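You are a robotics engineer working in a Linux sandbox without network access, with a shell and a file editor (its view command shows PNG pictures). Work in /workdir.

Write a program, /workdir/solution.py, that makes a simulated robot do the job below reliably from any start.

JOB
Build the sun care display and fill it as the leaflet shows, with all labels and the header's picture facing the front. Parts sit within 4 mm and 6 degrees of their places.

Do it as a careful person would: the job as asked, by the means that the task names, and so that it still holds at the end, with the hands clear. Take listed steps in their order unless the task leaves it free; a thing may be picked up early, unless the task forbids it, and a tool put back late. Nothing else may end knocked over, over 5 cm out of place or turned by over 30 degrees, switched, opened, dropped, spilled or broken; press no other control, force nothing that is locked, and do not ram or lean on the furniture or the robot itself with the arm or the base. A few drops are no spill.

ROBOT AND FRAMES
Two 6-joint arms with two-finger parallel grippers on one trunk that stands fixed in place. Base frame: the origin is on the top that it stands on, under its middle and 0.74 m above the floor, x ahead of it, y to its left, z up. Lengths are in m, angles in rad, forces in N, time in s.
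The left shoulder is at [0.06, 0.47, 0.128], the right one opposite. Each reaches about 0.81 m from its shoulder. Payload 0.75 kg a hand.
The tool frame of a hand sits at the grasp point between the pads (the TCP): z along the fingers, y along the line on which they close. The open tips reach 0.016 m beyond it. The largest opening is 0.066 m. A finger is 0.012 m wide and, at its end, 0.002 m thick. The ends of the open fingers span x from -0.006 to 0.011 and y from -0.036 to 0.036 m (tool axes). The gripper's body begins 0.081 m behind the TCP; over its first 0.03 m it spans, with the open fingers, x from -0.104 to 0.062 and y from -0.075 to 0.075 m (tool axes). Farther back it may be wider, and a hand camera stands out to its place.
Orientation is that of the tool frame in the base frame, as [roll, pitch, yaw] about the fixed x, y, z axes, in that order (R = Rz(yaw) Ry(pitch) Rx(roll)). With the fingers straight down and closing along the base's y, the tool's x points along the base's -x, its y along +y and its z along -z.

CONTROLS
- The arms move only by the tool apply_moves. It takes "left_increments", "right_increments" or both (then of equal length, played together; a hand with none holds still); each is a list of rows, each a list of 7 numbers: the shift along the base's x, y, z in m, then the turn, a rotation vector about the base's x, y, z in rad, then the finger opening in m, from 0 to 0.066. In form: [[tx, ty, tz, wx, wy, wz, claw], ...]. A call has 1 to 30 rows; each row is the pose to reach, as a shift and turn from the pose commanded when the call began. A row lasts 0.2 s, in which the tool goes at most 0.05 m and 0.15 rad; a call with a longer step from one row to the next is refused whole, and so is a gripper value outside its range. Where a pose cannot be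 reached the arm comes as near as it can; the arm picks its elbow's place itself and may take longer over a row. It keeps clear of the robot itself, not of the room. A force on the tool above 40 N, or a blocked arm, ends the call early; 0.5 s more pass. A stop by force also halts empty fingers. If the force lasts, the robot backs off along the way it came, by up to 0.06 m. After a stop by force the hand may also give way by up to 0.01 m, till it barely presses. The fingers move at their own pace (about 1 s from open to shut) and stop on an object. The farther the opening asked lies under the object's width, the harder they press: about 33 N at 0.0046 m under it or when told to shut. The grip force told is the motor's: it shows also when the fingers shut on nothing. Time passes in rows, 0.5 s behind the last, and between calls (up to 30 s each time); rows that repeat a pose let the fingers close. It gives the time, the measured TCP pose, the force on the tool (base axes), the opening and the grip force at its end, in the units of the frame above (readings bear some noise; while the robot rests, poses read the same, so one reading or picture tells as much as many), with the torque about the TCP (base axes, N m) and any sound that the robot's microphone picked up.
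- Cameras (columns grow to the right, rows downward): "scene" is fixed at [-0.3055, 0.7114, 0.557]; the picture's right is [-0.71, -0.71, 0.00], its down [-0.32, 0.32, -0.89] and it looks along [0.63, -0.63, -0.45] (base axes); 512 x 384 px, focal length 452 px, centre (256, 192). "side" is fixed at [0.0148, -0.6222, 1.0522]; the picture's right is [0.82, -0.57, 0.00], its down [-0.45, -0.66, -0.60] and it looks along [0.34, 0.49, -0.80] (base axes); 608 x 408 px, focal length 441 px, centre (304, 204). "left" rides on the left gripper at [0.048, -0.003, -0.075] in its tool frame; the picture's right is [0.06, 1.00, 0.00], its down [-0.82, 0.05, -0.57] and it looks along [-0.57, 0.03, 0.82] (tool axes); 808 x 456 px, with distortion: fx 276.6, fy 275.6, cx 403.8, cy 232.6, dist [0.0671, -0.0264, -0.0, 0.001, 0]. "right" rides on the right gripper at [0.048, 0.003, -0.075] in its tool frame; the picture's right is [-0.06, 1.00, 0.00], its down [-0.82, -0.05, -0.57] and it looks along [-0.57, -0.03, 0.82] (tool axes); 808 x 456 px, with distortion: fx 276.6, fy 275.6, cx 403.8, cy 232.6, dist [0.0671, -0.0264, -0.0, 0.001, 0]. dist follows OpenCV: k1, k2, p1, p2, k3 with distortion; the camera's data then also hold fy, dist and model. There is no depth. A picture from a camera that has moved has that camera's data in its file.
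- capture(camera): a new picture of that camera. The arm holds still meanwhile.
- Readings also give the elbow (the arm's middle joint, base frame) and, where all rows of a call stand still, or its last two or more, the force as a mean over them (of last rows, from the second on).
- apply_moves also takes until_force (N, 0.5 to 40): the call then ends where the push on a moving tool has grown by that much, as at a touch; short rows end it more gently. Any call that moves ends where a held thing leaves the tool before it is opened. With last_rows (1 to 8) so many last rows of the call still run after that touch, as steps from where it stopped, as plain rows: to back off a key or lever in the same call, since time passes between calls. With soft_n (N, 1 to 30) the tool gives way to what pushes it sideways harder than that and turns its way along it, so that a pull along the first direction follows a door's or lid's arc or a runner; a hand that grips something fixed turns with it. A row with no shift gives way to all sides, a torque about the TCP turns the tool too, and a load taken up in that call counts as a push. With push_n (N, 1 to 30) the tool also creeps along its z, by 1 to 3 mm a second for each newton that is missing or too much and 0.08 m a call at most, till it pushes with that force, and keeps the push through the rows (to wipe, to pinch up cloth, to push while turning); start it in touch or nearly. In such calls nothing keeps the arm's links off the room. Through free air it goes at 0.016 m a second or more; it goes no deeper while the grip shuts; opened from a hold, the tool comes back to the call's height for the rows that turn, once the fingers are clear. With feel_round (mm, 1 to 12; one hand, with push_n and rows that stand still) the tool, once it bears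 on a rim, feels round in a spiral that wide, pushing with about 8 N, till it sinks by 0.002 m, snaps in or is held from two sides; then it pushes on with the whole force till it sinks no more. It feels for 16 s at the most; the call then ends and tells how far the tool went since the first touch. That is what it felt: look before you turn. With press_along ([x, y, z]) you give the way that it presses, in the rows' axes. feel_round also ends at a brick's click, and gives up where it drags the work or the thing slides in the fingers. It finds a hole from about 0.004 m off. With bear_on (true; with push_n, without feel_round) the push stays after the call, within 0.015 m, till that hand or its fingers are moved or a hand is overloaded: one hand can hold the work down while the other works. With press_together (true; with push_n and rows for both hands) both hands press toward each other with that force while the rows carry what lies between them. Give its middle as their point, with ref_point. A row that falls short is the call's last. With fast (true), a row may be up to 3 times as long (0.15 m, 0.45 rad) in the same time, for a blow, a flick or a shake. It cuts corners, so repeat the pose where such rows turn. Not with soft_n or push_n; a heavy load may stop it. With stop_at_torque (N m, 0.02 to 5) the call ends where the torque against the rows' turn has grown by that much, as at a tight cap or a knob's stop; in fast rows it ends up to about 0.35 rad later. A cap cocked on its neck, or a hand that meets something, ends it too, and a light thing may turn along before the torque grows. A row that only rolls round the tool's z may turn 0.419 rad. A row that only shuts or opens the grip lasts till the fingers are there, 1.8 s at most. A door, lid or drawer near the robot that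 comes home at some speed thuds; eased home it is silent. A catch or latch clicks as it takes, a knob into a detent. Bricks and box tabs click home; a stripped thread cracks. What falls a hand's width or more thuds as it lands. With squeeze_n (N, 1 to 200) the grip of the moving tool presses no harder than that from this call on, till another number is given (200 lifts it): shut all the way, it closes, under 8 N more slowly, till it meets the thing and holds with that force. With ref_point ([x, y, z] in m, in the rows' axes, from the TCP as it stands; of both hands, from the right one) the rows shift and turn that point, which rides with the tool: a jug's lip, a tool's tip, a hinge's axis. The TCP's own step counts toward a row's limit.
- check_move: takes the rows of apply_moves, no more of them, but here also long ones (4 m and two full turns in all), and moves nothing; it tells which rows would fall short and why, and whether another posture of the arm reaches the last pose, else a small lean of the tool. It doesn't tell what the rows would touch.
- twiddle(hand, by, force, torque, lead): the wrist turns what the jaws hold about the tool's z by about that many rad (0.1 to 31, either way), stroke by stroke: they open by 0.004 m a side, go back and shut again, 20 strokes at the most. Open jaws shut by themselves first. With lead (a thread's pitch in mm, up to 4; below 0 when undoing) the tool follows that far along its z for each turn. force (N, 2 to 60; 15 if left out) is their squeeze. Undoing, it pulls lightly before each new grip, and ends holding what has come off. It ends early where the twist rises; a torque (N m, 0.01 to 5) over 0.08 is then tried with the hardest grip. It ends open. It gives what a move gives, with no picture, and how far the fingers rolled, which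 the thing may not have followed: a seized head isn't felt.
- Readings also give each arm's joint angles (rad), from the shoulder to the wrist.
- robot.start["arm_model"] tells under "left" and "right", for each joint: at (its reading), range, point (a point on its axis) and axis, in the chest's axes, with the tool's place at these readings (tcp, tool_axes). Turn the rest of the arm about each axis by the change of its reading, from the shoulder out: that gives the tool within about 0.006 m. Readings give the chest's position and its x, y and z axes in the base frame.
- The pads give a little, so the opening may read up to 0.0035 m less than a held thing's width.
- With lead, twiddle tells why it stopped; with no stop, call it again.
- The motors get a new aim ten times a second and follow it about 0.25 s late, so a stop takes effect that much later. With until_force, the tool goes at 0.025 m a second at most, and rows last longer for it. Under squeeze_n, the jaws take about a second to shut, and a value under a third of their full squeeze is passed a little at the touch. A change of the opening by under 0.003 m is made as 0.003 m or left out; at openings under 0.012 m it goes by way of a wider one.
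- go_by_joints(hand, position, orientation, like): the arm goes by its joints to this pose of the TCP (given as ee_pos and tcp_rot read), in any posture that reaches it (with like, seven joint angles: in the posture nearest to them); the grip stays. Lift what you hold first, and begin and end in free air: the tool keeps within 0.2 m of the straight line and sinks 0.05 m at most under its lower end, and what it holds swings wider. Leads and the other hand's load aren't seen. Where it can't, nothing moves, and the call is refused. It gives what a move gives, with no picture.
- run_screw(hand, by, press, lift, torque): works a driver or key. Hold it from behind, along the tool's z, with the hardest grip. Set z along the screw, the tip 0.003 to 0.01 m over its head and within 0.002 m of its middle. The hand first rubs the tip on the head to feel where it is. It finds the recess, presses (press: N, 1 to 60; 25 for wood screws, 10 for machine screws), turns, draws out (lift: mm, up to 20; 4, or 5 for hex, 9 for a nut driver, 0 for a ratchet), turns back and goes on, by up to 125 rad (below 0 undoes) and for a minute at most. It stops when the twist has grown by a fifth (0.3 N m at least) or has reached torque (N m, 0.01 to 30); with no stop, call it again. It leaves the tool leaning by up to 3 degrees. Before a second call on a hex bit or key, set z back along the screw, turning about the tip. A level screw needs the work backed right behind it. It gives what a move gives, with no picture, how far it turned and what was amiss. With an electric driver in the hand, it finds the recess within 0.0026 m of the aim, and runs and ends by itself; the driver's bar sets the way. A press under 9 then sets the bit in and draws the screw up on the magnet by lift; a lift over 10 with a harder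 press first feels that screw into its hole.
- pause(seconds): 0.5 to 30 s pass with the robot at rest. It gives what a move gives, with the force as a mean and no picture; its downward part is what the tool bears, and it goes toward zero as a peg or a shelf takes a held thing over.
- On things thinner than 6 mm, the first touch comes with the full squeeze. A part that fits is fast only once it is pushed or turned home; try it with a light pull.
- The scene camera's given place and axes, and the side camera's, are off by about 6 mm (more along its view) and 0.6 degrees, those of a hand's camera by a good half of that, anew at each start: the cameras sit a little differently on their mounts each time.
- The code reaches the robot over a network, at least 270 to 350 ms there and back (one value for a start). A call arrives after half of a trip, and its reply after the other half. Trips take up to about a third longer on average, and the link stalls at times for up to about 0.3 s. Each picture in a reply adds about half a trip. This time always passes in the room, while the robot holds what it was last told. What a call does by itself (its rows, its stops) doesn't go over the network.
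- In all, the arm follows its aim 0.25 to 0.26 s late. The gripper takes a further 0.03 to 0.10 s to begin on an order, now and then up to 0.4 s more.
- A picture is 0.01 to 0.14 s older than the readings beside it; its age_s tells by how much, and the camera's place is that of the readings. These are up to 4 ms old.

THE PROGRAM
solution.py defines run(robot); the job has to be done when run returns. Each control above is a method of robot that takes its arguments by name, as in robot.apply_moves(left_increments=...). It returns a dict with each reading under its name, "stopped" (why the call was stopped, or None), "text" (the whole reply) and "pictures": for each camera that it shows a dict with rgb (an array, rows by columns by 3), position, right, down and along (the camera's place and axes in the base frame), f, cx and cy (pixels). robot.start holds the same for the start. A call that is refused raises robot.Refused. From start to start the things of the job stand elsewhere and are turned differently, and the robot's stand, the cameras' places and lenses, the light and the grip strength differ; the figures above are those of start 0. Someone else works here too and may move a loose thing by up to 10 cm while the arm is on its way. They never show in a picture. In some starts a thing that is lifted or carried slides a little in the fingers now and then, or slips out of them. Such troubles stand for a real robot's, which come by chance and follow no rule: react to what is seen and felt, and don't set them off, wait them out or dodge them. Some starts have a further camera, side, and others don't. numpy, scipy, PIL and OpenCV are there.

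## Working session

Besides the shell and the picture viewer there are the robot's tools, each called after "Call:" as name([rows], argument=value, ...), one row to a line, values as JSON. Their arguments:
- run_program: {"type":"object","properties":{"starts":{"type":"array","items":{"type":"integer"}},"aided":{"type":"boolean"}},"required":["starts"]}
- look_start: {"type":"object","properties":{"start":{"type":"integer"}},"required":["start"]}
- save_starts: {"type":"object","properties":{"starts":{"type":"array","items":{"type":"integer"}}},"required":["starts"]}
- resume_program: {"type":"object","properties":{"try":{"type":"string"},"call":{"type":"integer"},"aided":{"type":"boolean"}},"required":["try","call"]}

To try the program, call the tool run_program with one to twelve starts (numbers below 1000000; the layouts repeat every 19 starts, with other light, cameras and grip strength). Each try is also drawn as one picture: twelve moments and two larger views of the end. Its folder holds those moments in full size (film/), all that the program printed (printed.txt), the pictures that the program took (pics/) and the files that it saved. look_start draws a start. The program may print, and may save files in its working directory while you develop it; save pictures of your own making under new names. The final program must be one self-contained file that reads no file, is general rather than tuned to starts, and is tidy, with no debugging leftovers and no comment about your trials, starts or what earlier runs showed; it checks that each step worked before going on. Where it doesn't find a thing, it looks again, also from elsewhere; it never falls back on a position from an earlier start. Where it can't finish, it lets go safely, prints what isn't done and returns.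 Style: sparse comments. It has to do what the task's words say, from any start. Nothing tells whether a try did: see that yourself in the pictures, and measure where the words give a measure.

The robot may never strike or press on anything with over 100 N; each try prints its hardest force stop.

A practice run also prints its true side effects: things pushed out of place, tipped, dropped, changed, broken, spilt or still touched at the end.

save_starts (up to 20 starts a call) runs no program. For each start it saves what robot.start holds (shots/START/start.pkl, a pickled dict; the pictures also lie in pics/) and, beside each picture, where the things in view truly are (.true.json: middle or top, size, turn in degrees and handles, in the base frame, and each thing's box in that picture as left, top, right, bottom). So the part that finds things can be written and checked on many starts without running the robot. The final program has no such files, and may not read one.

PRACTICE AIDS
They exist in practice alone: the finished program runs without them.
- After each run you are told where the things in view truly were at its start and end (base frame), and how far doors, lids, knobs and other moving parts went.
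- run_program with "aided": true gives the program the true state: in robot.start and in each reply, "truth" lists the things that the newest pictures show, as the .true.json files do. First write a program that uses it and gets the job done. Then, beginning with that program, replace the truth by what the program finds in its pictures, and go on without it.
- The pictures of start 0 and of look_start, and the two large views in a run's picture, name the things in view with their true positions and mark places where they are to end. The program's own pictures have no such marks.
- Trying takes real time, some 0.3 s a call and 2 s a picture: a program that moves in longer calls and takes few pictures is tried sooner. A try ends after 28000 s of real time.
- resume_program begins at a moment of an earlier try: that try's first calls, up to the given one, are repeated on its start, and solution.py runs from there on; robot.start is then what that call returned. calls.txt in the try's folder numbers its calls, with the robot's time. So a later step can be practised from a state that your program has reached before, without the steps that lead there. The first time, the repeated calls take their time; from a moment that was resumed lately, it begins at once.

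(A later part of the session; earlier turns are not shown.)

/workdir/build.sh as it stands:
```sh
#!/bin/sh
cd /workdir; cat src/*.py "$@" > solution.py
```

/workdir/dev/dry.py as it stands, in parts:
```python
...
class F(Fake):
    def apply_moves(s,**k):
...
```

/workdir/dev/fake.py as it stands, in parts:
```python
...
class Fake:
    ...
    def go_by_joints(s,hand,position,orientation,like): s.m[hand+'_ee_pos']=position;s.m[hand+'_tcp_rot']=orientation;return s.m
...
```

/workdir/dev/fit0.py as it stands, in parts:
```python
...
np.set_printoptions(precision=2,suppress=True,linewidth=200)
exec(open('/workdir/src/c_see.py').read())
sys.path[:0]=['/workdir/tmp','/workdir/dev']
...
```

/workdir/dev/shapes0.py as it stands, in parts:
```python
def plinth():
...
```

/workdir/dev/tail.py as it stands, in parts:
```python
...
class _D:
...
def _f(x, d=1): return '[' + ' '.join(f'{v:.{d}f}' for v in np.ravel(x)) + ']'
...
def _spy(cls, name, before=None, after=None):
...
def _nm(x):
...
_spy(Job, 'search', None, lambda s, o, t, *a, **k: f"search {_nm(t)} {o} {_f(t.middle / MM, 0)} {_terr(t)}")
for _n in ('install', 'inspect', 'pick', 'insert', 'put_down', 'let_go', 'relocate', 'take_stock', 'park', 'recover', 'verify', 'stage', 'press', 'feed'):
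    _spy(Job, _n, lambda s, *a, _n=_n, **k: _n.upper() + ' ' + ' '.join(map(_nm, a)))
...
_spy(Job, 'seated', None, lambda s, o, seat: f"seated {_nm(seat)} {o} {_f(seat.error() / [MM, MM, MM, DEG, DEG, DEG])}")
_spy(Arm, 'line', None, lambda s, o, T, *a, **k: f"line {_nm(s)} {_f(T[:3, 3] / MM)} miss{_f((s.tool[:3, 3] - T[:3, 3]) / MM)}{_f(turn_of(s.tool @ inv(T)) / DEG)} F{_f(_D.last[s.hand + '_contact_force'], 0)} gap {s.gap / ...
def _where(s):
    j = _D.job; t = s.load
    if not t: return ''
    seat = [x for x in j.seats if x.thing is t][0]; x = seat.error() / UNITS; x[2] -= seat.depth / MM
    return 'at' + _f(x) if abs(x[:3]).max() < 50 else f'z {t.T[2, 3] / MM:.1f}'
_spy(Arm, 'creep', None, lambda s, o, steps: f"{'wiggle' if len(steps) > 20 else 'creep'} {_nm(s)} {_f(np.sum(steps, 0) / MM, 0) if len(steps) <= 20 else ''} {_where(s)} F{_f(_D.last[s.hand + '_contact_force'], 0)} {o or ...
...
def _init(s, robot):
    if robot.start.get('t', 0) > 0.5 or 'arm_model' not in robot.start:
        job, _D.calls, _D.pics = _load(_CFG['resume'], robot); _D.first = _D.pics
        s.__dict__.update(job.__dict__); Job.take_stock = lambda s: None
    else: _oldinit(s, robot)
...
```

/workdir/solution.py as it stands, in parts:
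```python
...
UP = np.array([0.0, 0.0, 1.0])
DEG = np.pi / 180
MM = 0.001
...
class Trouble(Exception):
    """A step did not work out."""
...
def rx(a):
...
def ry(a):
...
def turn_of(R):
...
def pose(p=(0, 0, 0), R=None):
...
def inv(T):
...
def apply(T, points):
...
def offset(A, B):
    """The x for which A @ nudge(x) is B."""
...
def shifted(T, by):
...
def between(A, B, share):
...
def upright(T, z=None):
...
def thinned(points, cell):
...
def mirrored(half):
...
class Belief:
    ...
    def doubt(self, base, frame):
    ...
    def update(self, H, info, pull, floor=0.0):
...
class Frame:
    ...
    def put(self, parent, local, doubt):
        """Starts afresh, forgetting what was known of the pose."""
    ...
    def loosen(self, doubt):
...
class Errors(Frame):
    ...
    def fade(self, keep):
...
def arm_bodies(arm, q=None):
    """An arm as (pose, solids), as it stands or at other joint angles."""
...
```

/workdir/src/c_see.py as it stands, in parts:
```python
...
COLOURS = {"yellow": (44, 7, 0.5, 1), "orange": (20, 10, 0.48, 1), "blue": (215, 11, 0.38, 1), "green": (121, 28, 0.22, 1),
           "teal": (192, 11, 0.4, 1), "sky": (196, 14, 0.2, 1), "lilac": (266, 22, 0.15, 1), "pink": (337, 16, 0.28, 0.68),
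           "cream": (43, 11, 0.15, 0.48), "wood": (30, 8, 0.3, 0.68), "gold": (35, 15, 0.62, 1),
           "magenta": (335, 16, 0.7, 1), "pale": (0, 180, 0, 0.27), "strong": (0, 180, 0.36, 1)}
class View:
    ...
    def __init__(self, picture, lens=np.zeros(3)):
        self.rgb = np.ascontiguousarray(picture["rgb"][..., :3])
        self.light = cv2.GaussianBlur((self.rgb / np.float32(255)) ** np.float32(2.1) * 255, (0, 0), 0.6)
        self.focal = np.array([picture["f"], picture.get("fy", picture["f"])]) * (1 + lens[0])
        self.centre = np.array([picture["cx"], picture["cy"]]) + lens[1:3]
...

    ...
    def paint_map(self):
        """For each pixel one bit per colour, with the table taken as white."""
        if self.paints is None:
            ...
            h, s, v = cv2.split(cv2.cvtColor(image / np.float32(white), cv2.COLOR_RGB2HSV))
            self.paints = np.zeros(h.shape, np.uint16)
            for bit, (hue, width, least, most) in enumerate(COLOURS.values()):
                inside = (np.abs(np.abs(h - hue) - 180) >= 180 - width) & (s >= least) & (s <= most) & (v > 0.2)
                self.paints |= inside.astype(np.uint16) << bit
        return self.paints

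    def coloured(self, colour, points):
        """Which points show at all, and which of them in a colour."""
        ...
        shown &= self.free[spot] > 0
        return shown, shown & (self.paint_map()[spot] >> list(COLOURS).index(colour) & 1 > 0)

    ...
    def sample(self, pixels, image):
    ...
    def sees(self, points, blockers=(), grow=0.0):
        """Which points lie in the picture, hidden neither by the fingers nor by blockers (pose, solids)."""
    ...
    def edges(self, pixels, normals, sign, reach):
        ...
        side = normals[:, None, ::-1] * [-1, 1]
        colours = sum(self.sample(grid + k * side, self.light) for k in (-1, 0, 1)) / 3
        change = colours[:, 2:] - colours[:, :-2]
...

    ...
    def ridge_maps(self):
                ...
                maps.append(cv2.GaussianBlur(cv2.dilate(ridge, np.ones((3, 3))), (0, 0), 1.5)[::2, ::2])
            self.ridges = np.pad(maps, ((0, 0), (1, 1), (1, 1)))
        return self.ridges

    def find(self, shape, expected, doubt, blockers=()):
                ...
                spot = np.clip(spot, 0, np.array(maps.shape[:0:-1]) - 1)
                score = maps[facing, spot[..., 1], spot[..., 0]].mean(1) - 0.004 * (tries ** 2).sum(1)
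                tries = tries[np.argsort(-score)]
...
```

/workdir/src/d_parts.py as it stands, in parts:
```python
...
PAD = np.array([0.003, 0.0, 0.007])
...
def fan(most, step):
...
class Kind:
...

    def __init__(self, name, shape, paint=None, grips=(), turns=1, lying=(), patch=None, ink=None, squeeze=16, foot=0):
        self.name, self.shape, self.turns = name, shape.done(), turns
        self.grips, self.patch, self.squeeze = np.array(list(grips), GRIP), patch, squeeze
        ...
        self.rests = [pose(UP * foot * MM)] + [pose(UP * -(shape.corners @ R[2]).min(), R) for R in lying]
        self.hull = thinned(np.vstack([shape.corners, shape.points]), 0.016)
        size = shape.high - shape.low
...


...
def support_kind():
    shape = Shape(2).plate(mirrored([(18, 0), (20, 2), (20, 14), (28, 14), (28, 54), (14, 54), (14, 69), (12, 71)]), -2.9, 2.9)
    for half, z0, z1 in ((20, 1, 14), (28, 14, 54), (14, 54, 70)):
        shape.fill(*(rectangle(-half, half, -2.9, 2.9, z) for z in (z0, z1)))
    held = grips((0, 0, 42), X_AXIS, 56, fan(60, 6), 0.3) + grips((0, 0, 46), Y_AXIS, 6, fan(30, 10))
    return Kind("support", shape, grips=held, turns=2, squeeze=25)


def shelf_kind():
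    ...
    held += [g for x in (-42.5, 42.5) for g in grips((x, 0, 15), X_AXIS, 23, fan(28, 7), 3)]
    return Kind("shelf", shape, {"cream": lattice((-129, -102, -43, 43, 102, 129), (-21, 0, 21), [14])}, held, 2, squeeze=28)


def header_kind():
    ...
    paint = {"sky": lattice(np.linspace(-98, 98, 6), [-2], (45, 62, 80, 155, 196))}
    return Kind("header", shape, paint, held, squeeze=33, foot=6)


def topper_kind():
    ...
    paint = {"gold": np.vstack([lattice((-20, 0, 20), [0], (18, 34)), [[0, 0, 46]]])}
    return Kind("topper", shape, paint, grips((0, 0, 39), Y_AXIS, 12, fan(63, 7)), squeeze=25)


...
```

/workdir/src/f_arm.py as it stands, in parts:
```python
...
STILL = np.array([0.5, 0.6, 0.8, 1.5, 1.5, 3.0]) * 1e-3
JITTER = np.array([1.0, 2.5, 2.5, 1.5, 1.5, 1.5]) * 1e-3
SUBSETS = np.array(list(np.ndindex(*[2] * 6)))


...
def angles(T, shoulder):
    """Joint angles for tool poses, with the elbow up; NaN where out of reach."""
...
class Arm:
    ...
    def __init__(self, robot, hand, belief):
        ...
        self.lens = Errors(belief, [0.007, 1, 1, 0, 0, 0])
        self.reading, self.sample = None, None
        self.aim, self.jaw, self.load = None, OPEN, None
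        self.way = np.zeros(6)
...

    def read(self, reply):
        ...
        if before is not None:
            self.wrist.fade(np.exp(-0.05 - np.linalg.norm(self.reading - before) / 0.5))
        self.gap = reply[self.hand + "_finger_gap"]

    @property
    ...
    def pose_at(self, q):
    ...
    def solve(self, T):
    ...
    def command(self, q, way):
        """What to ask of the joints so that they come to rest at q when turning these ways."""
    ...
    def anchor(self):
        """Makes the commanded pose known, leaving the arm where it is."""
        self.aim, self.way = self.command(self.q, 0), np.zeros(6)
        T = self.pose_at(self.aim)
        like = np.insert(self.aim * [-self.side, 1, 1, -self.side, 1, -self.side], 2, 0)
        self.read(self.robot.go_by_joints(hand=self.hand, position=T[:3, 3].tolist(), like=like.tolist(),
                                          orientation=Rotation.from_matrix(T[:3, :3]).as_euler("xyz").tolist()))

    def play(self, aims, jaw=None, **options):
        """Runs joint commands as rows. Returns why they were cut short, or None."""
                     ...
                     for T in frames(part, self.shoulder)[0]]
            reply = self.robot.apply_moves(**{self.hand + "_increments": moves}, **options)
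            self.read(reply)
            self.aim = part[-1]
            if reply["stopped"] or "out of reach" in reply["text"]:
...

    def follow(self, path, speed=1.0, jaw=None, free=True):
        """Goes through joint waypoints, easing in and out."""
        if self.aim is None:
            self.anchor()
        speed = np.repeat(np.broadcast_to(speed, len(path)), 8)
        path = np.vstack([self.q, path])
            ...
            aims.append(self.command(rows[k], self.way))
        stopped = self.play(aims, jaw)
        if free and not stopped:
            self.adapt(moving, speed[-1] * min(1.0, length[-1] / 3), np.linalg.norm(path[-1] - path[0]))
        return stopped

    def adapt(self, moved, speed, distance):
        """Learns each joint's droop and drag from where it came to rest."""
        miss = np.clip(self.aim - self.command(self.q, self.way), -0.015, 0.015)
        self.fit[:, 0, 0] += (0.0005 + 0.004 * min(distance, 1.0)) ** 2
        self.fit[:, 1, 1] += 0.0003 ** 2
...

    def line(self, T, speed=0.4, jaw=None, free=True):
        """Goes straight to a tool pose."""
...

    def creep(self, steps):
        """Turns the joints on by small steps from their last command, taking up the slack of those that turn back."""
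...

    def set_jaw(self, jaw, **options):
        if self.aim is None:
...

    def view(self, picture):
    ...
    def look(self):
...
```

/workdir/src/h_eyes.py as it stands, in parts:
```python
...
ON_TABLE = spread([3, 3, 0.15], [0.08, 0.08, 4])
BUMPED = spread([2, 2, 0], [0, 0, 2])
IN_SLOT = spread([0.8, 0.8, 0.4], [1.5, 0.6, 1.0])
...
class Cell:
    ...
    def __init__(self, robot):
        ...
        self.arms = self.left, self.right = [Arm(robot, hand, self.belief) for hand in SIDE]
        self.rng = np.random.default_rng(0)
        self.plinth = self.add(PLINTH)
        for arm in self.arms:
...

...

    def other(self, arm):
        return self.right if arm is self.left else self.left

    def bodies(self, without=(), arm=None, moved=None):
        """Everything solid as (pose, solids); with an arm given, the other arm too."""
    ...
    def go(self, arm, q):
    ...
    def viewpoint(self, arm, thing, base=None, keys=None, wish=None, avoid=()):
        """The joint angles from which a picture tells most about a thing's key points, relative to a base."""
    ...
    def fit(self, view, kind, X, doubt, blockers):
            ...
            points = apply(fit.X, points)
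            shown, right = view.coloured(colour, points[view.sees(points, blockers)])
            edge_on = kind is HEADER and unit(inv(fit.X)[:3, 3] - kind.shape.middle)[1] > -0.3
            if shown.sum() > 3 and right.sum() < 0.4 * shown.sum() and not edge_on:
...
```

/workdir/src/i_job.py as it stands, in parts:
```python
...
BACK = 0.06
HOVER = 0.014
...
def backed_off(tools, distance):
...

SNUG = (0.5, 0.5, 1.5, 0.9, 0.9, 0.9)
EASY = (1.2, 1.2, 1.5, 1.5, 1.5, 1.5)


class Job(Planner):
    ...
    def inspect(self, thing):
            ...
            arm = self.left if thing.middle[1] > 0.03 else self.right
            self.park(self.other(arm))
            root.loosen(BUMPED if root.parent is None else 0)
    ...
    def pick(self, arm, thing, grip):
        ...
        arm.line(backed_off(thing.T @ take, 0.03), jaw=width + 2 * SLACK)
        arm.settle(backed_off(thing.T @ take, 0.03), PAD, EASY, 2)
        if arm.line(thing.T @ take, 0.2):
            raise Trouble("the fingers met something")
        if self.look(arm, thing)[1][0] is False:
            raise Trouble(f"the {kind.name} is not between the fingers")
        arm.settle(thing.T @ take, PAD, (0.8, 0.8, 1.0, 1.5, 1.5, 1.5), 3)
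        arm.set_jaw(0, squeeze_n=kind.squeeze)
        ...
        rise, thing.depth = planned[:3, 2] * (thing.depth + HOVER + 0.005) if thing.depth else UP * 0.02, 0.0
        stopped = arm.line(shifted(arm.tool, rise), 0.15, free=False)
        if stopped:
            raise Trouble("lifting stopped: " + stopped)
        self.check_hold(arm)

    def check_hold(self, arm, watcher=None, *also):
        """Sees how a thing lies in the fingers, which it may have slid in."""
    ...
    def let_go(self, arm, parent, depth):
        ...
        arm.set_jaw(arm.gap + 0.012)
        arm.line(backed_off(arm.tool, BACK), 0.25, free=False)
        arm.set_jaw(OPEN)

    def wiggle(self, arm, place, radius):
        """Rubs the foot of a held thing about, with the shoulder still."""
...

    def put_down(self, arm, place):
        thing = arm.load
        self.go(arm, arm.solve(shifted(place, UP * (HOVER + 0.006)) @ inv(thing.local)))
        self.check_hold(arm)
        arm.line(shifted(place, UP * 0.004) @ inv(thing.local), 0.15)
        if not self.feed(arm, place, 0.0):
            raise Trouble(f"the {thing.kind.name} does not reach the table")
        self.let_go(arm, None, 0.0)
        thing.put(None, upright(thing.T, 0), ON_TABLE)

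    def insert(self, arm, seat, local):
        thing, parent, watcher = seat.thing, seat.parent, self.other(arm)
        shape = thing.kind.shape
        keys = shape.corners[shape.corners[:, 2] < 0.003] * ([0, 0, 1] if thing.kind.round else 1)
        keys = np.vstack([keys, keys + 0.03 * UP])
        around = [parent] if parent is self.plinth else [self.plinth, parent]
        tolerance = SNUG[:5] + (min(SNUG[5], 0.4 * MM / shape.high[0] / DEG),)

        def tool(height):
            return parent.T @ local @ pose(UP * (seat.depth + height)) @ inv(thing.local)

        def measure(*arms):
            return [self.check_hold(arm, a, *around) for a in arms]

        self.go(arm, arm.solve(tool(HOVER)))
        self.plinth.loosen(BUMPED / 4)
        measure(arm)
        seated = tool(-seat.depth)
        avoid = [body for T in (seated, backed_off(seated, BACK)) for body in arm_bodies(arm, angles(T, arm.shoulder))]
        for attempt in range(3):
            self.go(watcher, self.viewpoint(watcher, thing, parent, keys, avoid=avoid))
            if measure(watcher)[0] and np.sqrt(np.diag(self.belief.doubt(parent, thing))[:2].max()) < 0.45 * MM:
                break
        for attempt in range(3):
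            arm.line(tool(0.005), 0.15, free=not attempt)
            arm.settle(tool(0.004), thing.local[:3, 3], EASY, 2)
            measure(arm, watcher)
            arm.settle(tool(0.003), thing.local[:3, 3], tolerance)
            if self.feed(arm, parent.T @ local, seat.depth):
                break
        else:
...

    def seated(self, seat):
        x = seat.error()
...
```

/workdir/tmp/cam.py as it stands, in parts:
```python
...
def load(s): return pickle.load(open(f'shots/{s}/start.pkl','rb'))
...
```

```bash
cd /workdir
python3 - <<'EOF'
import re
p='/workdir/src/f_arm.py';s=open(p).read()
s=s.replace('''JITTER = np.array([1.0, 2.5, 2.5, 1.5, 1.5, 1.5]) * 1e-3
SUBSETS = np.array(list(np.ndindex(*[2] * 6)))
''','')
s=s.replace('''        self.reading, self.sample = None, None
''','''        self.reading, self.sample, self.other = None, None, None
''')
s=s.replace('''            self.wrist.fade(np.exp(-0.05 - np.linalg.norm(self.reading - before) / 0.5))
        self.gap = reply[self.hand + "_finger_gap"]
''','''            turned = np.linalg.norm(self.reading - before)
            self.wrist.fade(np.exp(-min(0.05, 3 * turned) - 2 * turned))
        self.gap = reply[self.hand + "_finger_gap"]

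    def call(self, control, **arguments):
        try:
            reply = getattr(self.robot, control)(**arguments)
        except self.robot.Refused as refusal:
            raise Trouble(f"a move was refused: {refusal}")
        self.read(reply)
        self.other.read(reply)
        return reply
''')
s=s.replace('''        self.aim, self.way = self.command(self.q, 0), np.zeros(6)
        T = self.pose_at(self.aim)
        like = np.insert(self.aim * [-self.side, 1, 1, -self.side, 1, -self.side], 2, 0)
        self.read(self.robot.go_by_joints(hand=self.hand, position=T[:3, 3].tolist(), like=like.tolist(),
                                          orientation=Rotation.from_matrix(T[:3, :3]).as_euler("xyz").tolist()))
''','''        self.aim, self.way, aim = None, np.zeros(6), self.command(self.q, 0)
        T, like = self.pose_at(aim), np.insert(aim * [-self.side, 1, 1, -self.side, 1, -self.side], 2, 0)
        self.call("go_by_joints", hand=self.hand, position=T[:3, 3].tolist(), like=like.tolist(),
                  orientation=Rotation.from_matrix(T[:3, :3]).as_euler("xyz").tolist())
        self.aim = aim
''')
s=s.replace('''            reply = self.robot.apply_moves(**{self.hand + "_increments": moves}, **options)
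            self.read(reply)
''','''            reply = self.call("apply_moves", **{self.hand + "_increments": moves}, **options)
''')
s=s.replace('''        """Goes through joint waypoints, easing in and out."""''','''        """Goes through joint waypoints, easing in and out.

        A free move ends with the command in the middle of the friction, where the joints do not creep.
        """''')
s=s.replace('''        stopped = self.play(aims, jaw)
        if free and not stopped:
            self.adapt(moving, speed[-1] * min(1.0, length[-1] / 3), np.linalg.norm(path[-1] - path[0]))
        return stopped

    def adapt(self, moved, speed, distance):
        """Learns each joint's droop and drag from where it came to rest."""
        miss = np.clip(self.aim - self.command(self.q, self.way), -0.015, 0.015)
''','''        stopped = self.play(aims + [aims[-1], self.command(rows[-1], 0)] * free, jaw)
        if free and not stopped:
            self.adapt(aims[-1], moving, speed[-1] * min(1.0, length[-1] / 3), np.linalg.norm(path[-1] - path[0]))
            self.way = np.zeros(6)
        return stopped

    def adapt(self, aim, moved, speed, distance):
        """Learns each joint's droop and drag from where it came to rest."""
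        miss = np.clip(aim - self.command(self.q, self.way), -0.015, 0.015)
''')
a=s.index('    def line(');b=s.index('    def set_jaw')
s=s[:a]+'''    def line(self, *poses, speed=0.4, jaw=None, free=True):
        """Goes straight from one tool pose to the next."""
        path = []
        for start, end in zip((self.tool, *poses), poses):
            step = offset(start, end)
            n = int(np.linalg.norm(step[:3]) / 0.015 + np.linalg.norm(step[3:]) / 0.1) + 1
            path += [angles(between(start, end, (k + 1) / n), self.shoulder) for k in range(n)]
        if np.isnan(path).any() or np.abs(np.diff([self.q, *path], axis=0)).max() > 1:
            raise Trouble("the way is out of reach")
        stopped = self.follow(path, speed, jaw, free)
        if stopped:
            raise Trouble("the arm stopped: " + stopped)

    def settle(self, T, point, tolerance, tries=2):
        """Corrects till a point of the tool is within a tolerance (mm, base axes) of its place under T."""
        for _ in range(tries):
            if (np.abs(apply(T, point) - apply(self.tool, point)) < np.array(tolerance) * MM).all():
                return
            self.line(T, speed=0.1)

'''+s[b:]
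open(p,'w').write(s)

p='/workdir/src/h_eyes.py';s=open(p).read()
s=s.replace('''        self.rng = np.random.default_rng(0)
        self.plinth''','''        self.left.other, self.right.other = self.right, self.left
        self.rng = np.random.default_rng(0)
        self.plinth''')
s=s.replace('''    def other(self, arm):
        return self.right if arm is self.left else self.left

''','').replace('self.other(arm)','arm.other')
s=s.replace('''            shown, right = view.coloured(colour, points[view.sees(points, blockers)])
            edge_on''','''            shown, right = view.coloured(colour, points[view.sees(points, blockers)], faintly=True)
            edge_on''')
open(p,'w').write(s)

p='/workdir/src/c_see.py';s=open(p).read()
s=s.replace('''        self.light = cv2.GaussianBlur((self.rgb / np.float32(255)) ** np.float32(2.1) * 255, (0, 0), 0.6)
''','''        self.light = cv2.GaussianBlur(np.uint16((np.arange(256) / 255) ** 2.1 * 255 * 256)[self.rgb], (0, 0), 0.6)
''')
s=s.replace('''"""For each pixel one bit per colour, with the table taken as white."""''','''"""For each pixel two bits per colour, clear and faint, with the table taken as white."""''')
s=s.replace('''            self.paints = np.zeros(h.shape, np.uint16)
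            for bit, (hue, width, least, most) in enumerate(COLOURS.values()):
                inside = (np.abs(np.abs(h - hue) - 180) >= 180 - width) & (s >= least) & (s <= most) & (v > 0.2)
                self.paints |= inside.astype(np.uint16) << bit
''','''            self.paints = np.zeros(h.shape, np.uint32)
            for k, (hue, width, least, most) in enumerate(COLOURS.values()):
                off = 180 - np.abs(np.abs(h - hue) - 180)
                clear = (off <= width) & (s >= least) & (s <= most) & (v > 0.2)
                faint = (off <= width + 4) & (s >= 0.45 * least) & (s <= most + 0.1) & (v > 0.1)
                self.paints |= (clear + 2 * faint.astype(np.uint32)) << 2 * k
''')
s=s.replace('def coloured(self, colour, points):','def coloured(self, colour, points, faintly=False):')
s=s.replace('>> list(COLOURS).index(colour) & 1 > 0)','>> 2 * list(COLOURS).index(colour) + faintly & 1 > 0)')
s=s.replace('colours = sum(self.sample(grid + k * side, self.light) for k in (-1, 0, 1)) / 3','colours = sum(self.sample(grid + k * side, self.light) / 256 for k in (-1, 0, 1)) / 3')
s=s.replace('self.ridges = np.pad(maps, ((0, 0), (1, 1), (1, 1)))','self.ridges = np.pad(np.uint8(np.array(maps) * 255), ((0, 0), (1, 1), (1, 1)))')
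s=s.replace('spot[..., 0]].mean(1) - 0.004','spot[..., 0]].mean(1) / 255 - 0.004')
open(p,'w').write(s)

p='/workdir/src/i_job.py';s=open(p).read()
s=s.replace('self.other(arm)','arm.other')
s=s.replace('''SNUG = (0.5, 0.5, 1.5, 0.9, 0.9, 0.9)
EASY = (1.2, 1.2, 1.5, 1.5, 1.5, 1.5)
''','''PRESS = 0.0035
''')
s=s.replace('''        arm.settle(backed_off(thing.T @ take, 0.03), PAD, EASY, 2)
        if arm.line(thing.T @ take, 0.2):
            raise Trouble("the fingers met something")
''','''        arm.settle(backed_off(thing.T @ take, 0.03), PAD, (1.8, 1.8, 3))
        arm.line(thing.T @ take, speed=0.2)
''')
s=s.replace("arm.settle(thing.T @ take, PAD, (0.8, 0.8, 1.0, 1.5, 1.5, 1.5), 3)","arm.settle(thing.T @ take, PAD, (1.2, 1.2, 1.5))")
s=s.replace('''        stopped = arm.line(shifted(arm.tool, rise), 0.15, free=False)
        if stopped:
            raise Trouble("lifting stopped: " + stopped)
''','''        arm.line(shifted(arm.tool, rise), speed=0.15)
''')
s=s.replace("arm.line(backed_off(arm.tool, BACK), 0.25, free=False)","arm.line(backed_off(arm.tool, BACK), speed=0.25)")
a=s.index('    def wiggle(');b=s.index('    def seated(')
s=s[:a]+'''    def put_down(self, arm, place):
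        thing = arm.load
        self.go(arm, arm.solve(shifted(place, UP * (HOVER + 0.006)) @ inv(thing.local)))
        self.check_hold(arm)
        arm.line(shifted(place, UP * 0.005) @ inv(thing.local), speed=0.15)
        for press in (0.002, 0.004, 0.006):
            arm.line(shifted(place, UP * -press) @ inv(thing.local), speed=0.06, free=False)
            if thing.T[2, 3] < 0.001:
                break
        self.let_go(arm, None, 0.0)
        thing.put(None, upright(thing.T, 0), ON_TABLE)

    def enter(self, arm, seat, local, way, measure):
        """Sets a corner of the held thing's foot into its hole, slides it against the walls and rights it."""
        thing, kind = seat.thing, seat.thing.kind

        def tool(depth, tip, lead):
            pitch, roll = way * tip * kind.tilt * DEG
            R = ry(pitch) @ rx(-roll)
            spot = np.r_[-way * lead * MM, seat.depth - depth - (kind.sole @ R[2]).min()]
            return seat.parent.T @ local @ pose(spot, R) @ inv(thing.local)

        def depth():
            return seat.depth - apply(inv(seat.parent.T @ local) @ thing.T, kind.sole)[:, 2].min()

        start = (-0.004, 1, kind.lead)
        arm.line(tool(*start), speed=0.15)
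        measure(arm, arm.other)
        arm.settle(tool(*start), thing.local[:3, 3], (1.2, 1.2, 2))
        arm.line(tool(PRESS, 1, kind.lead), tool(PRESS + 0.001, 1, kind.lead * [1, -1]), speed=0.05, free=False)
        arm.line(tool(PRESS + 0.003, 1, kind.lead * [1, -1]), tool(PRESS + 0.003, [1, 0.5], kind.lead * [-1, -0.5]), speed=0.05, free=False)
        if depth() < 0.0022:
            return False
        arm.line(tool(depth() + PRESS, [1, 0], kind.lead * [-1, 0]), tool(depth() + PRESS, 0, kind.lead * [-0.5, 0]), speed=0.07, free=False)
        stalls = 0
        while stalls < 4 and depth() < seat.depth - 0.001:
            before = depth()
            goal = min(before + 0.009, seat.depth + 0.002 + 0.0005 * stalls)
            rocks = [tool(goal, k * 0.25, -k * kind.lead / 2) for k in (1, -1)] if stalls else []
            arm.line(*rocks, tool(goal, 0, 0), speed=0.07, free=False)
            stalls = stalls + 1 if depth() < before + 0.002 else 0
        return depth() > seat.depth - 0.0025

    def insert(self, arm, seat, local):
        thing, parent, watcher = seat.thing, seat.parent, arm.other
        keys = thing.kind.sole * ([0, 0, 1] if thing.kind.round else 1)
        keys = np.vstack([keys, keys + 0.03 * UP])
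        around = [parent] if parent is self.plinth else [self.plinth, parent]

        def tool(height):
            return parent.T @ local @ pose(UP * (seat.depth + height)) @ inv(thing.local)

        def measure(*arms):
            return [self.check_hold(arm, a, *around) for a in arms]

        self.go(arm, arm.solve(tool(HOVER)))
        self.plinth.loosen(BUMPED / 4)
        measure(arm)
        seated = tool(-seat.depth)
        avoid = [body for T in (seated, backed_off(seated, BACK)) for body in arm_bodies(arm, angles(T, arm.shoulder))]
        for attempt in range(3):
            self.go(watcher, self.viewpoint(watcher, thing, parent, keys, avoid=avoid))
            if measure(watcher)[0] and np.sqrt(np.diag(self.belief.doubt(parent, thing))[:2].max()) < 0.45 * MM:
                break
        for attempt in range(6):
            way = np.array([(1, 1), (-1, -1), (1, -1), (-1, 1)][attempt % 4])
            if self.enter(arm, seat, local, way, measure):
                break
            arm.line(shifted(arm.tool, UP * (tool(0.005)[2, 3] - arm.tool[2, 3])), speed=0.1)
        else:
            raise Trouble(f"the {thing.kind.name} does not go in")
        measure(watcher)
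        self.let_go(arm, parent, seat.depth)
        thing.loosen(IN_SLOT)
        self.look(watcher, *around, thing)
        self.look(arm, *around, thing)

'''+s[b:]
open(p,'w').write(s)

p='/workdir/src/d_parts.py';s=open(p).read()
s=s.replace('''squeeze=16, foot=0):
''','''squeeze=16, foot=0,
                 tilt=(0, 0), lead=(1, 1)):
        self.tilt, self.lead = np.array(tilt, float), np.array(lead, float)
''')
s=s.replace('''        self.hull = thinned(''','''        self.sole = shape.corners[shape.corners[:, 2] < shape.low[2] + 0.0004]
        self.hull = thinned(''')
s=s.replace("mirrored([(18, 0), (20, 2), (20, 14),","mirrored([(20, 0), (20, 14),").replace("((20, 1, 14),","((20, 0, 14),")
s=s.replace("turns=2, squeeze=25)","turns=2, squeeze=25, tilt=(6, 7), lead=(2.5, 2))")
s=s.replace("held, 2, squeeze=28)","held, 2, squeeze=28, lead=(0.5, 0))")
s=s.replace("squeeze=33, foot=6)","squeeze=33, foot=6, tilt=(1.5, 3), lead=(3, 2))")
s=s.replace("fan(63, 7)), squeeze=25)","fan(63, 7)), squeeze=25, tilt=(8, 6), lead=(0, 2))")
open(p,'w').write(s)

p='/workdir/dev/tail.py';s=open(p).read()
s=s.replace('''_spy(Arm, 'line', None, lambda s, o, T, *a, **k: f"line {_nm(s)} {_f(T[:3, 3] / MM)} miss{_f((s.tool[:3, 3] - T[:3, 3]) / MM)}{_f(turn_of(s.tool @ inv(T)) / DEG)} F{_f(_D.last[s.hand + '_contact_force'], 0)} gap {s.gap / MM:.1f} {o or ''}")''',
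'''def _line(s, o, *Ts, **k):
    T = Ts[-1]; p = s.load.local[:3, 3] if s.load else PAD
    return f"{'line' if k.get('free', 1) else 'press'} {_nm(s)} miss{_f((apply(s.tool, p) - apply(T, p)) / MM)} {_where(s)} F{_f(_D.last[s.hand + '_contact_force'], 0)}"
_spy(Arm, 'line', None, _line)''')
s=s.replace("'press', 'feed')","'press', 'enter')")
s=s.replace("return 'at' + _f(x) if","x[2] += 0; return 'at' + _f(x) if")
s=s.replace("        s.__dict__.update(job.__dict__); Job.take_stock = lambda s: None","        s.__dict__.update(job.__dict__); Job.take_stock = lambda s: None; s.left.other, s.right.other = s.right, s.left")
open(p,'w').write(s)
EOF
grep -n "_f(_D.last" dev/tail.py | cut -c1-80; ./build.sh dev/tail.py; python3 -c "
import solution"; echo '{}' > tmp/cfg.json
```

```text
79:    return f"{'line' if k.get('free', 1) else 'press'} {_nm(s)} miss{_f((appl
86:_spy(Arm, 'creep', None, lambda s, o, steps: f"{'wiggle' if len(steps) > 20 e
```

```bash
cd /workdir && python3 - <<'EOF'
p='/workdir/src/d_parts.py';s=open(p).read()
s=s.replace("tilt=(0, 0), lead=(1, 1)):","tilt=(5, 5), lead=(1.5, 1.5), snug=False):")
s=s.replace("self.tilt, self.lead = np.array(tilt, float), np.array(lead, float)","self.tilt, self.lead, self.snug = np.array(tilt, float), np.array(lead, float), snug")
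s=s.replace("lead=(2.5, 2))","lead=(2.5, 2), snug=True)").replace("lead=(0.5, 0))","tilt=(0, 0), lead=(3, 1))").replace("lead=(3, 2))","lead=(3, 2), snug=True)").replace("lead=(0, 2))","lead=(0, -2), snug=True)")
open(p,'w').write(s)
p='/workdir/src/i_job.py';s=open(p).read()
s=s.replace('''        arm.line(tool(PRESS + 0.003, 1, kind''','''        if not way.any() and depth() < 0.0015:
            return False
        arm.line(tool(PRESS + 0.003, 1, kind''')
s=s.replace('''        for attempt in range(6):
            way = np.array([(1, 1), (-1, -1), (1, -1), (-1, 1)][attempt % 4])
''','''        for way in np.array([(0, 0)] * (not thing.kind.snug) + [(1, 1), (-1, -1), (1, -1), (-1, 1)] * 2):
''')
open(p,'w').write(s)
EOF
./build.sh dev/tail.py; echo '{"upto":5}' > tmp/cfg.json
```

```text
(no output)
```

Call:
run_program(starts=[8,4,1], aided=true)

```text
start 8: the program ran to its end; ended at 337 s after 131 calls; force stops 0; side effects: none; picture: runs/014_start8/film.png
truly, at the start (base frame, m): shelf support middle [0.326, 0.433, 0.044], turned -89.0 degrees; shelf support middle [0.326, 0.373, 0.044], turned -89.0 degrees; display shelf middle [0.193, -0.322, 0.007], turned 94.0 degrees; header board middle [0.557, 0.137, 0.108], turned -88.0 degrees; sun topper middle [0.327, 0.278, 0.04], turned -89.0 degrees; yellow tester tube middle [0.346, -0.477, 0.056], turned 166.0 degrees; orange tester tube middle [0.479, -0.093, 0.056], turned 68.0 degrees; blue tester tube middle [0.492, -0.286, 0.056], turned 63.0 degrees; green tester bottle middle [0.331, -0.246, 0.044], turned -149.0 degrees; white tester bottle middle [0.422, -0.334, 0.044], turned 2.0 degrees; cooling mask carton middle [0.426, -0.558, 0.041], turned -128.0 degrees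; lip balm stick middle [0.498, -0.404, 0.035], turned 171.0 degrees; lip balm stick middle [0.571, -0.051, 0.035], turned 76.0 degrees; display plinth middle [0.335, -0.02, 0.013], turned -90.0 degrees; slotted part holder middle [0.326, 0.343, 0.011], turned -89.0 degrees; slotted board holder middle [0.561, 0.137, 0.011], turned -88.0 degrees
truly, at the end (base frame, m): shelf support middle [0.363, -0.138, 0.048], turned -90.0 degrees; shelf support middle [0.363, 0.098, 0.048], turned -90.0 degrees; display shelf middle [0.363, -0.02, 0.073], turned -90.0 degrees; header board middle [0.557, 0.137, 0.108], turned -88.0 degrees; sun topper middle [0.327, 0.278, 0.04], turned -89.0 degrees; yellow tester tube middle [0.346, -0.477, 0.056], turned 166.0 degrees; orange tester tube middle [0.479, -0.093, 0.056], turned 68.0 degrees; blue tester tube middle [0.492, -0.286, 0.056], turned 63.0 degrees; green tester bottle middle [0.331, -0.246, 0.044], turned -149.0 degrees; white tester bottle middle [0.422, -0.334, 0.044], turned 2.0 degrees; cooling mask carton middle [0.426, -0.558, 0.041], turned -128.0 degrees; lip balm stick middle [0.498, -0.404, 0.035], turned 171.0 degrees; lip balm stick middle [0.571, -0.051, 0.035], turned 76.0 degrees; display plinth middle [0.335, -0.02, 0.013], turned -90.0 degrees; slotted board holder middle [0.561, 0.137, 0.011], turned -88.0 degrees; slotted part holder middle [0.326, 0.343, 0.011], turned -89.0 degrees
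calls 131 pics 48 t 335 cpu 57 done 3

start 4: the program ran to its end; ended at 182 s after 68 calls; force stops 0; side effects: none; picture: runs/014_start4/film.png
truly, at the start (base frame, m): shelf support middle [0.213, 0.512, 0.044], turned -75.0 degrees; shelf support middle [0.229, 0.454, 0.044], turned -75.0 degrees; display shelf middle [0.282, -0.343, 0.007], turned -91.0 degrees; header board middle [0.615, 0.17, 0.108], turned -71.0 degrees; sun topper middle [0.253, 0.362, 0.04], turned -75.0 degrees; yellow tester tube middle [0.175, -0.31, 0.056], turned -151.0 degrees; orange tester tube middle [0.4, -0.137, 0.056], turned 50.0 degrees; blue tester tube middle [0.208, -0.123, 0.056], turned -52.0 degrees; green tester bottle middle [0.503, -0.242, 0.044], turned 134.0 degrees; white tester bottle middle [0.427, -0.382, 0.044], turned 96.0 degrees; cooling mask carton middle [0.434, -0.314, 0.041], turned 164.0 degrees; lip balm stick middle [0.486, -0.385, 0.035], turned 139.0 degrees; lip balm stick middle [0.437, -0.22, 0.035], turned 163.0 degrees; display plinth middle [0.335, 0.08, 0.013], turned -90.0 degrees; slotted board holder middle [0.618, 0.172, 0.011], turned -71.0 degrees; slotted part holder middle [0.237, 0.425, 0.011], turned -75.0 degrees
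truly, at the end (base frame, m): shelf support middle [0.213, 0.512, 0.044], turned -75.0 degrees; shelf support middle [0.229, 0.454, 0.044], turned -75.0 degrees; display shelf middle [0.282, -0.343, 0.007], turned -91.0 degrees; header board middle [0.615, 0.17, 0.108], turned -71.0 degrees; sun topper middle [0.253, 0.362, 0.04], turned -75.0 degrees; yellow tester tube middle [0.175, -0.31, 0.056], turned -151.0 degrees; orange tester tube middle [0.4, -0.137, 0.056], turned 50.0 degrees; blue tester tube middle [0.208, -0.123, 0.056], turned -52.0 degrees; green tester bottle middle [0.503, -0.242, 0.044], turned 134.0 degrees; white tester bottle middle [0.427, -0.382, 0.044], turned 96.0 degrees; cooling mask carton middle [0.434, -0.314, 0.041], turned 164.0 degrees; lip balm stick middle [0.486, -0.385, 0.035], turned 139.0 degrees; lip balm stick middle [0.437, -0.22, 0.035], turned 163.0 degrees; sun stick carton middle [0.24, 0.95, 0.009], turned 7.0 degrees; slotted part holder middle [0.237, 0.425, 0.011], turned -75.0 degrees
CRASH Trouble('given up') run/run/work/_install/install
calls 68 pics 25 t 182 cpu 50 done 0

start 1: the program ran to its end; ended at 216 s after 72 calls; force stops 0; side effects: none; picture: runs/014_start1/film.png
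truly, at the start (base frame, m): shelf support middle [0.363, 0.461, 0.044], turned -87.0 degrees; shelf support middle [0.366, 0.402, 0.044], turned -87.0 degrees; display shelf middle [0.15, -0.124, 0.007], turned -96.0 degrees; header board middle [0.59, 0.229, 0.108], turned -72.0 degrees; sun topper middle [0.371, 0.307, 0.04], turned -87.0 degrees; yellow tester tube middle [0.464, -0.306, 0.056], turned -136.0 degrees; orange tester tube middle [0.506, -0.156, 0.056], turned 95.0 degrees; blue tester tube middle [0.306, -0.206, 0.056], turned 37.0 degrees; green tester bottle middle [0.48, -0.003, 0.044], turned -136.0 degrees; white tester bottle middle [0.457, -0.376, 0.044], turned -79.0 degrees; cooling mask carton middle [0.438, -0.181, 0.041], turned -108.0 degrees; lip balm stick middle [0.271, -0.354, 0.035], turned 145.0 degrees; lip balm stick middle [0.473, -0.079, 0.035], turned -104.0 degrees; display plinth middle [0.335, 0.08, 0.013], turned -90.0 degrees; slotted part holder middle [0.368, 0.372, 0.011], turned -87.0 degrees; slotted board holder middle [0.593, 0.23, 0.011], turned -72.0 degrees
truly, at the end (base frame, m): shelf support middle [0.363, 0.461, 0.044], turned -87.0 degrees; shelf support middle [0.366, 0.402, 0.044], turned -87.0 degrees; display shelf middle [0.15, -0.124, 0.007], turned -96.0 degrees; header board middle [0.59, 0.229, 0.108], turned -72.0 degrees; sun topper middle [0.371, 0.307, 0.04], turned -87.0 degrees; yellow tester tube middle [0.464, -0.306, 0.056], turned -136.0 degrees; orange tester tube middle [0.506, -0.156, 0.056], turned 95.0 degrees; blue tester tube middle [0.306, -0.206, 0.056], turned 37.0 degrees; green tester bottle middle [0.48, -0.003, 0.044], turned -136.0 degrees; white tester bottle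 middle [0.457, -0.376, 0.044], turned -79.0 degrees; cooling mask carton middle [0.438, -0.181, 0.041], turned -108.0 degrees; lip balm stick middle [0.271, -0.354, 0.035], turned 145.0 degrees; lip balm stick middle [0.473, -0.079, 0.035], turned -104.0 degrees; slotted part holder middle [0.368, 0.372, 0.011], turned -87.0 degrees
CRASH Trouble('not found: green bottle') run/run/work/take_stock
calls 72 pics 31 t 215 cpu 43 done 0
```

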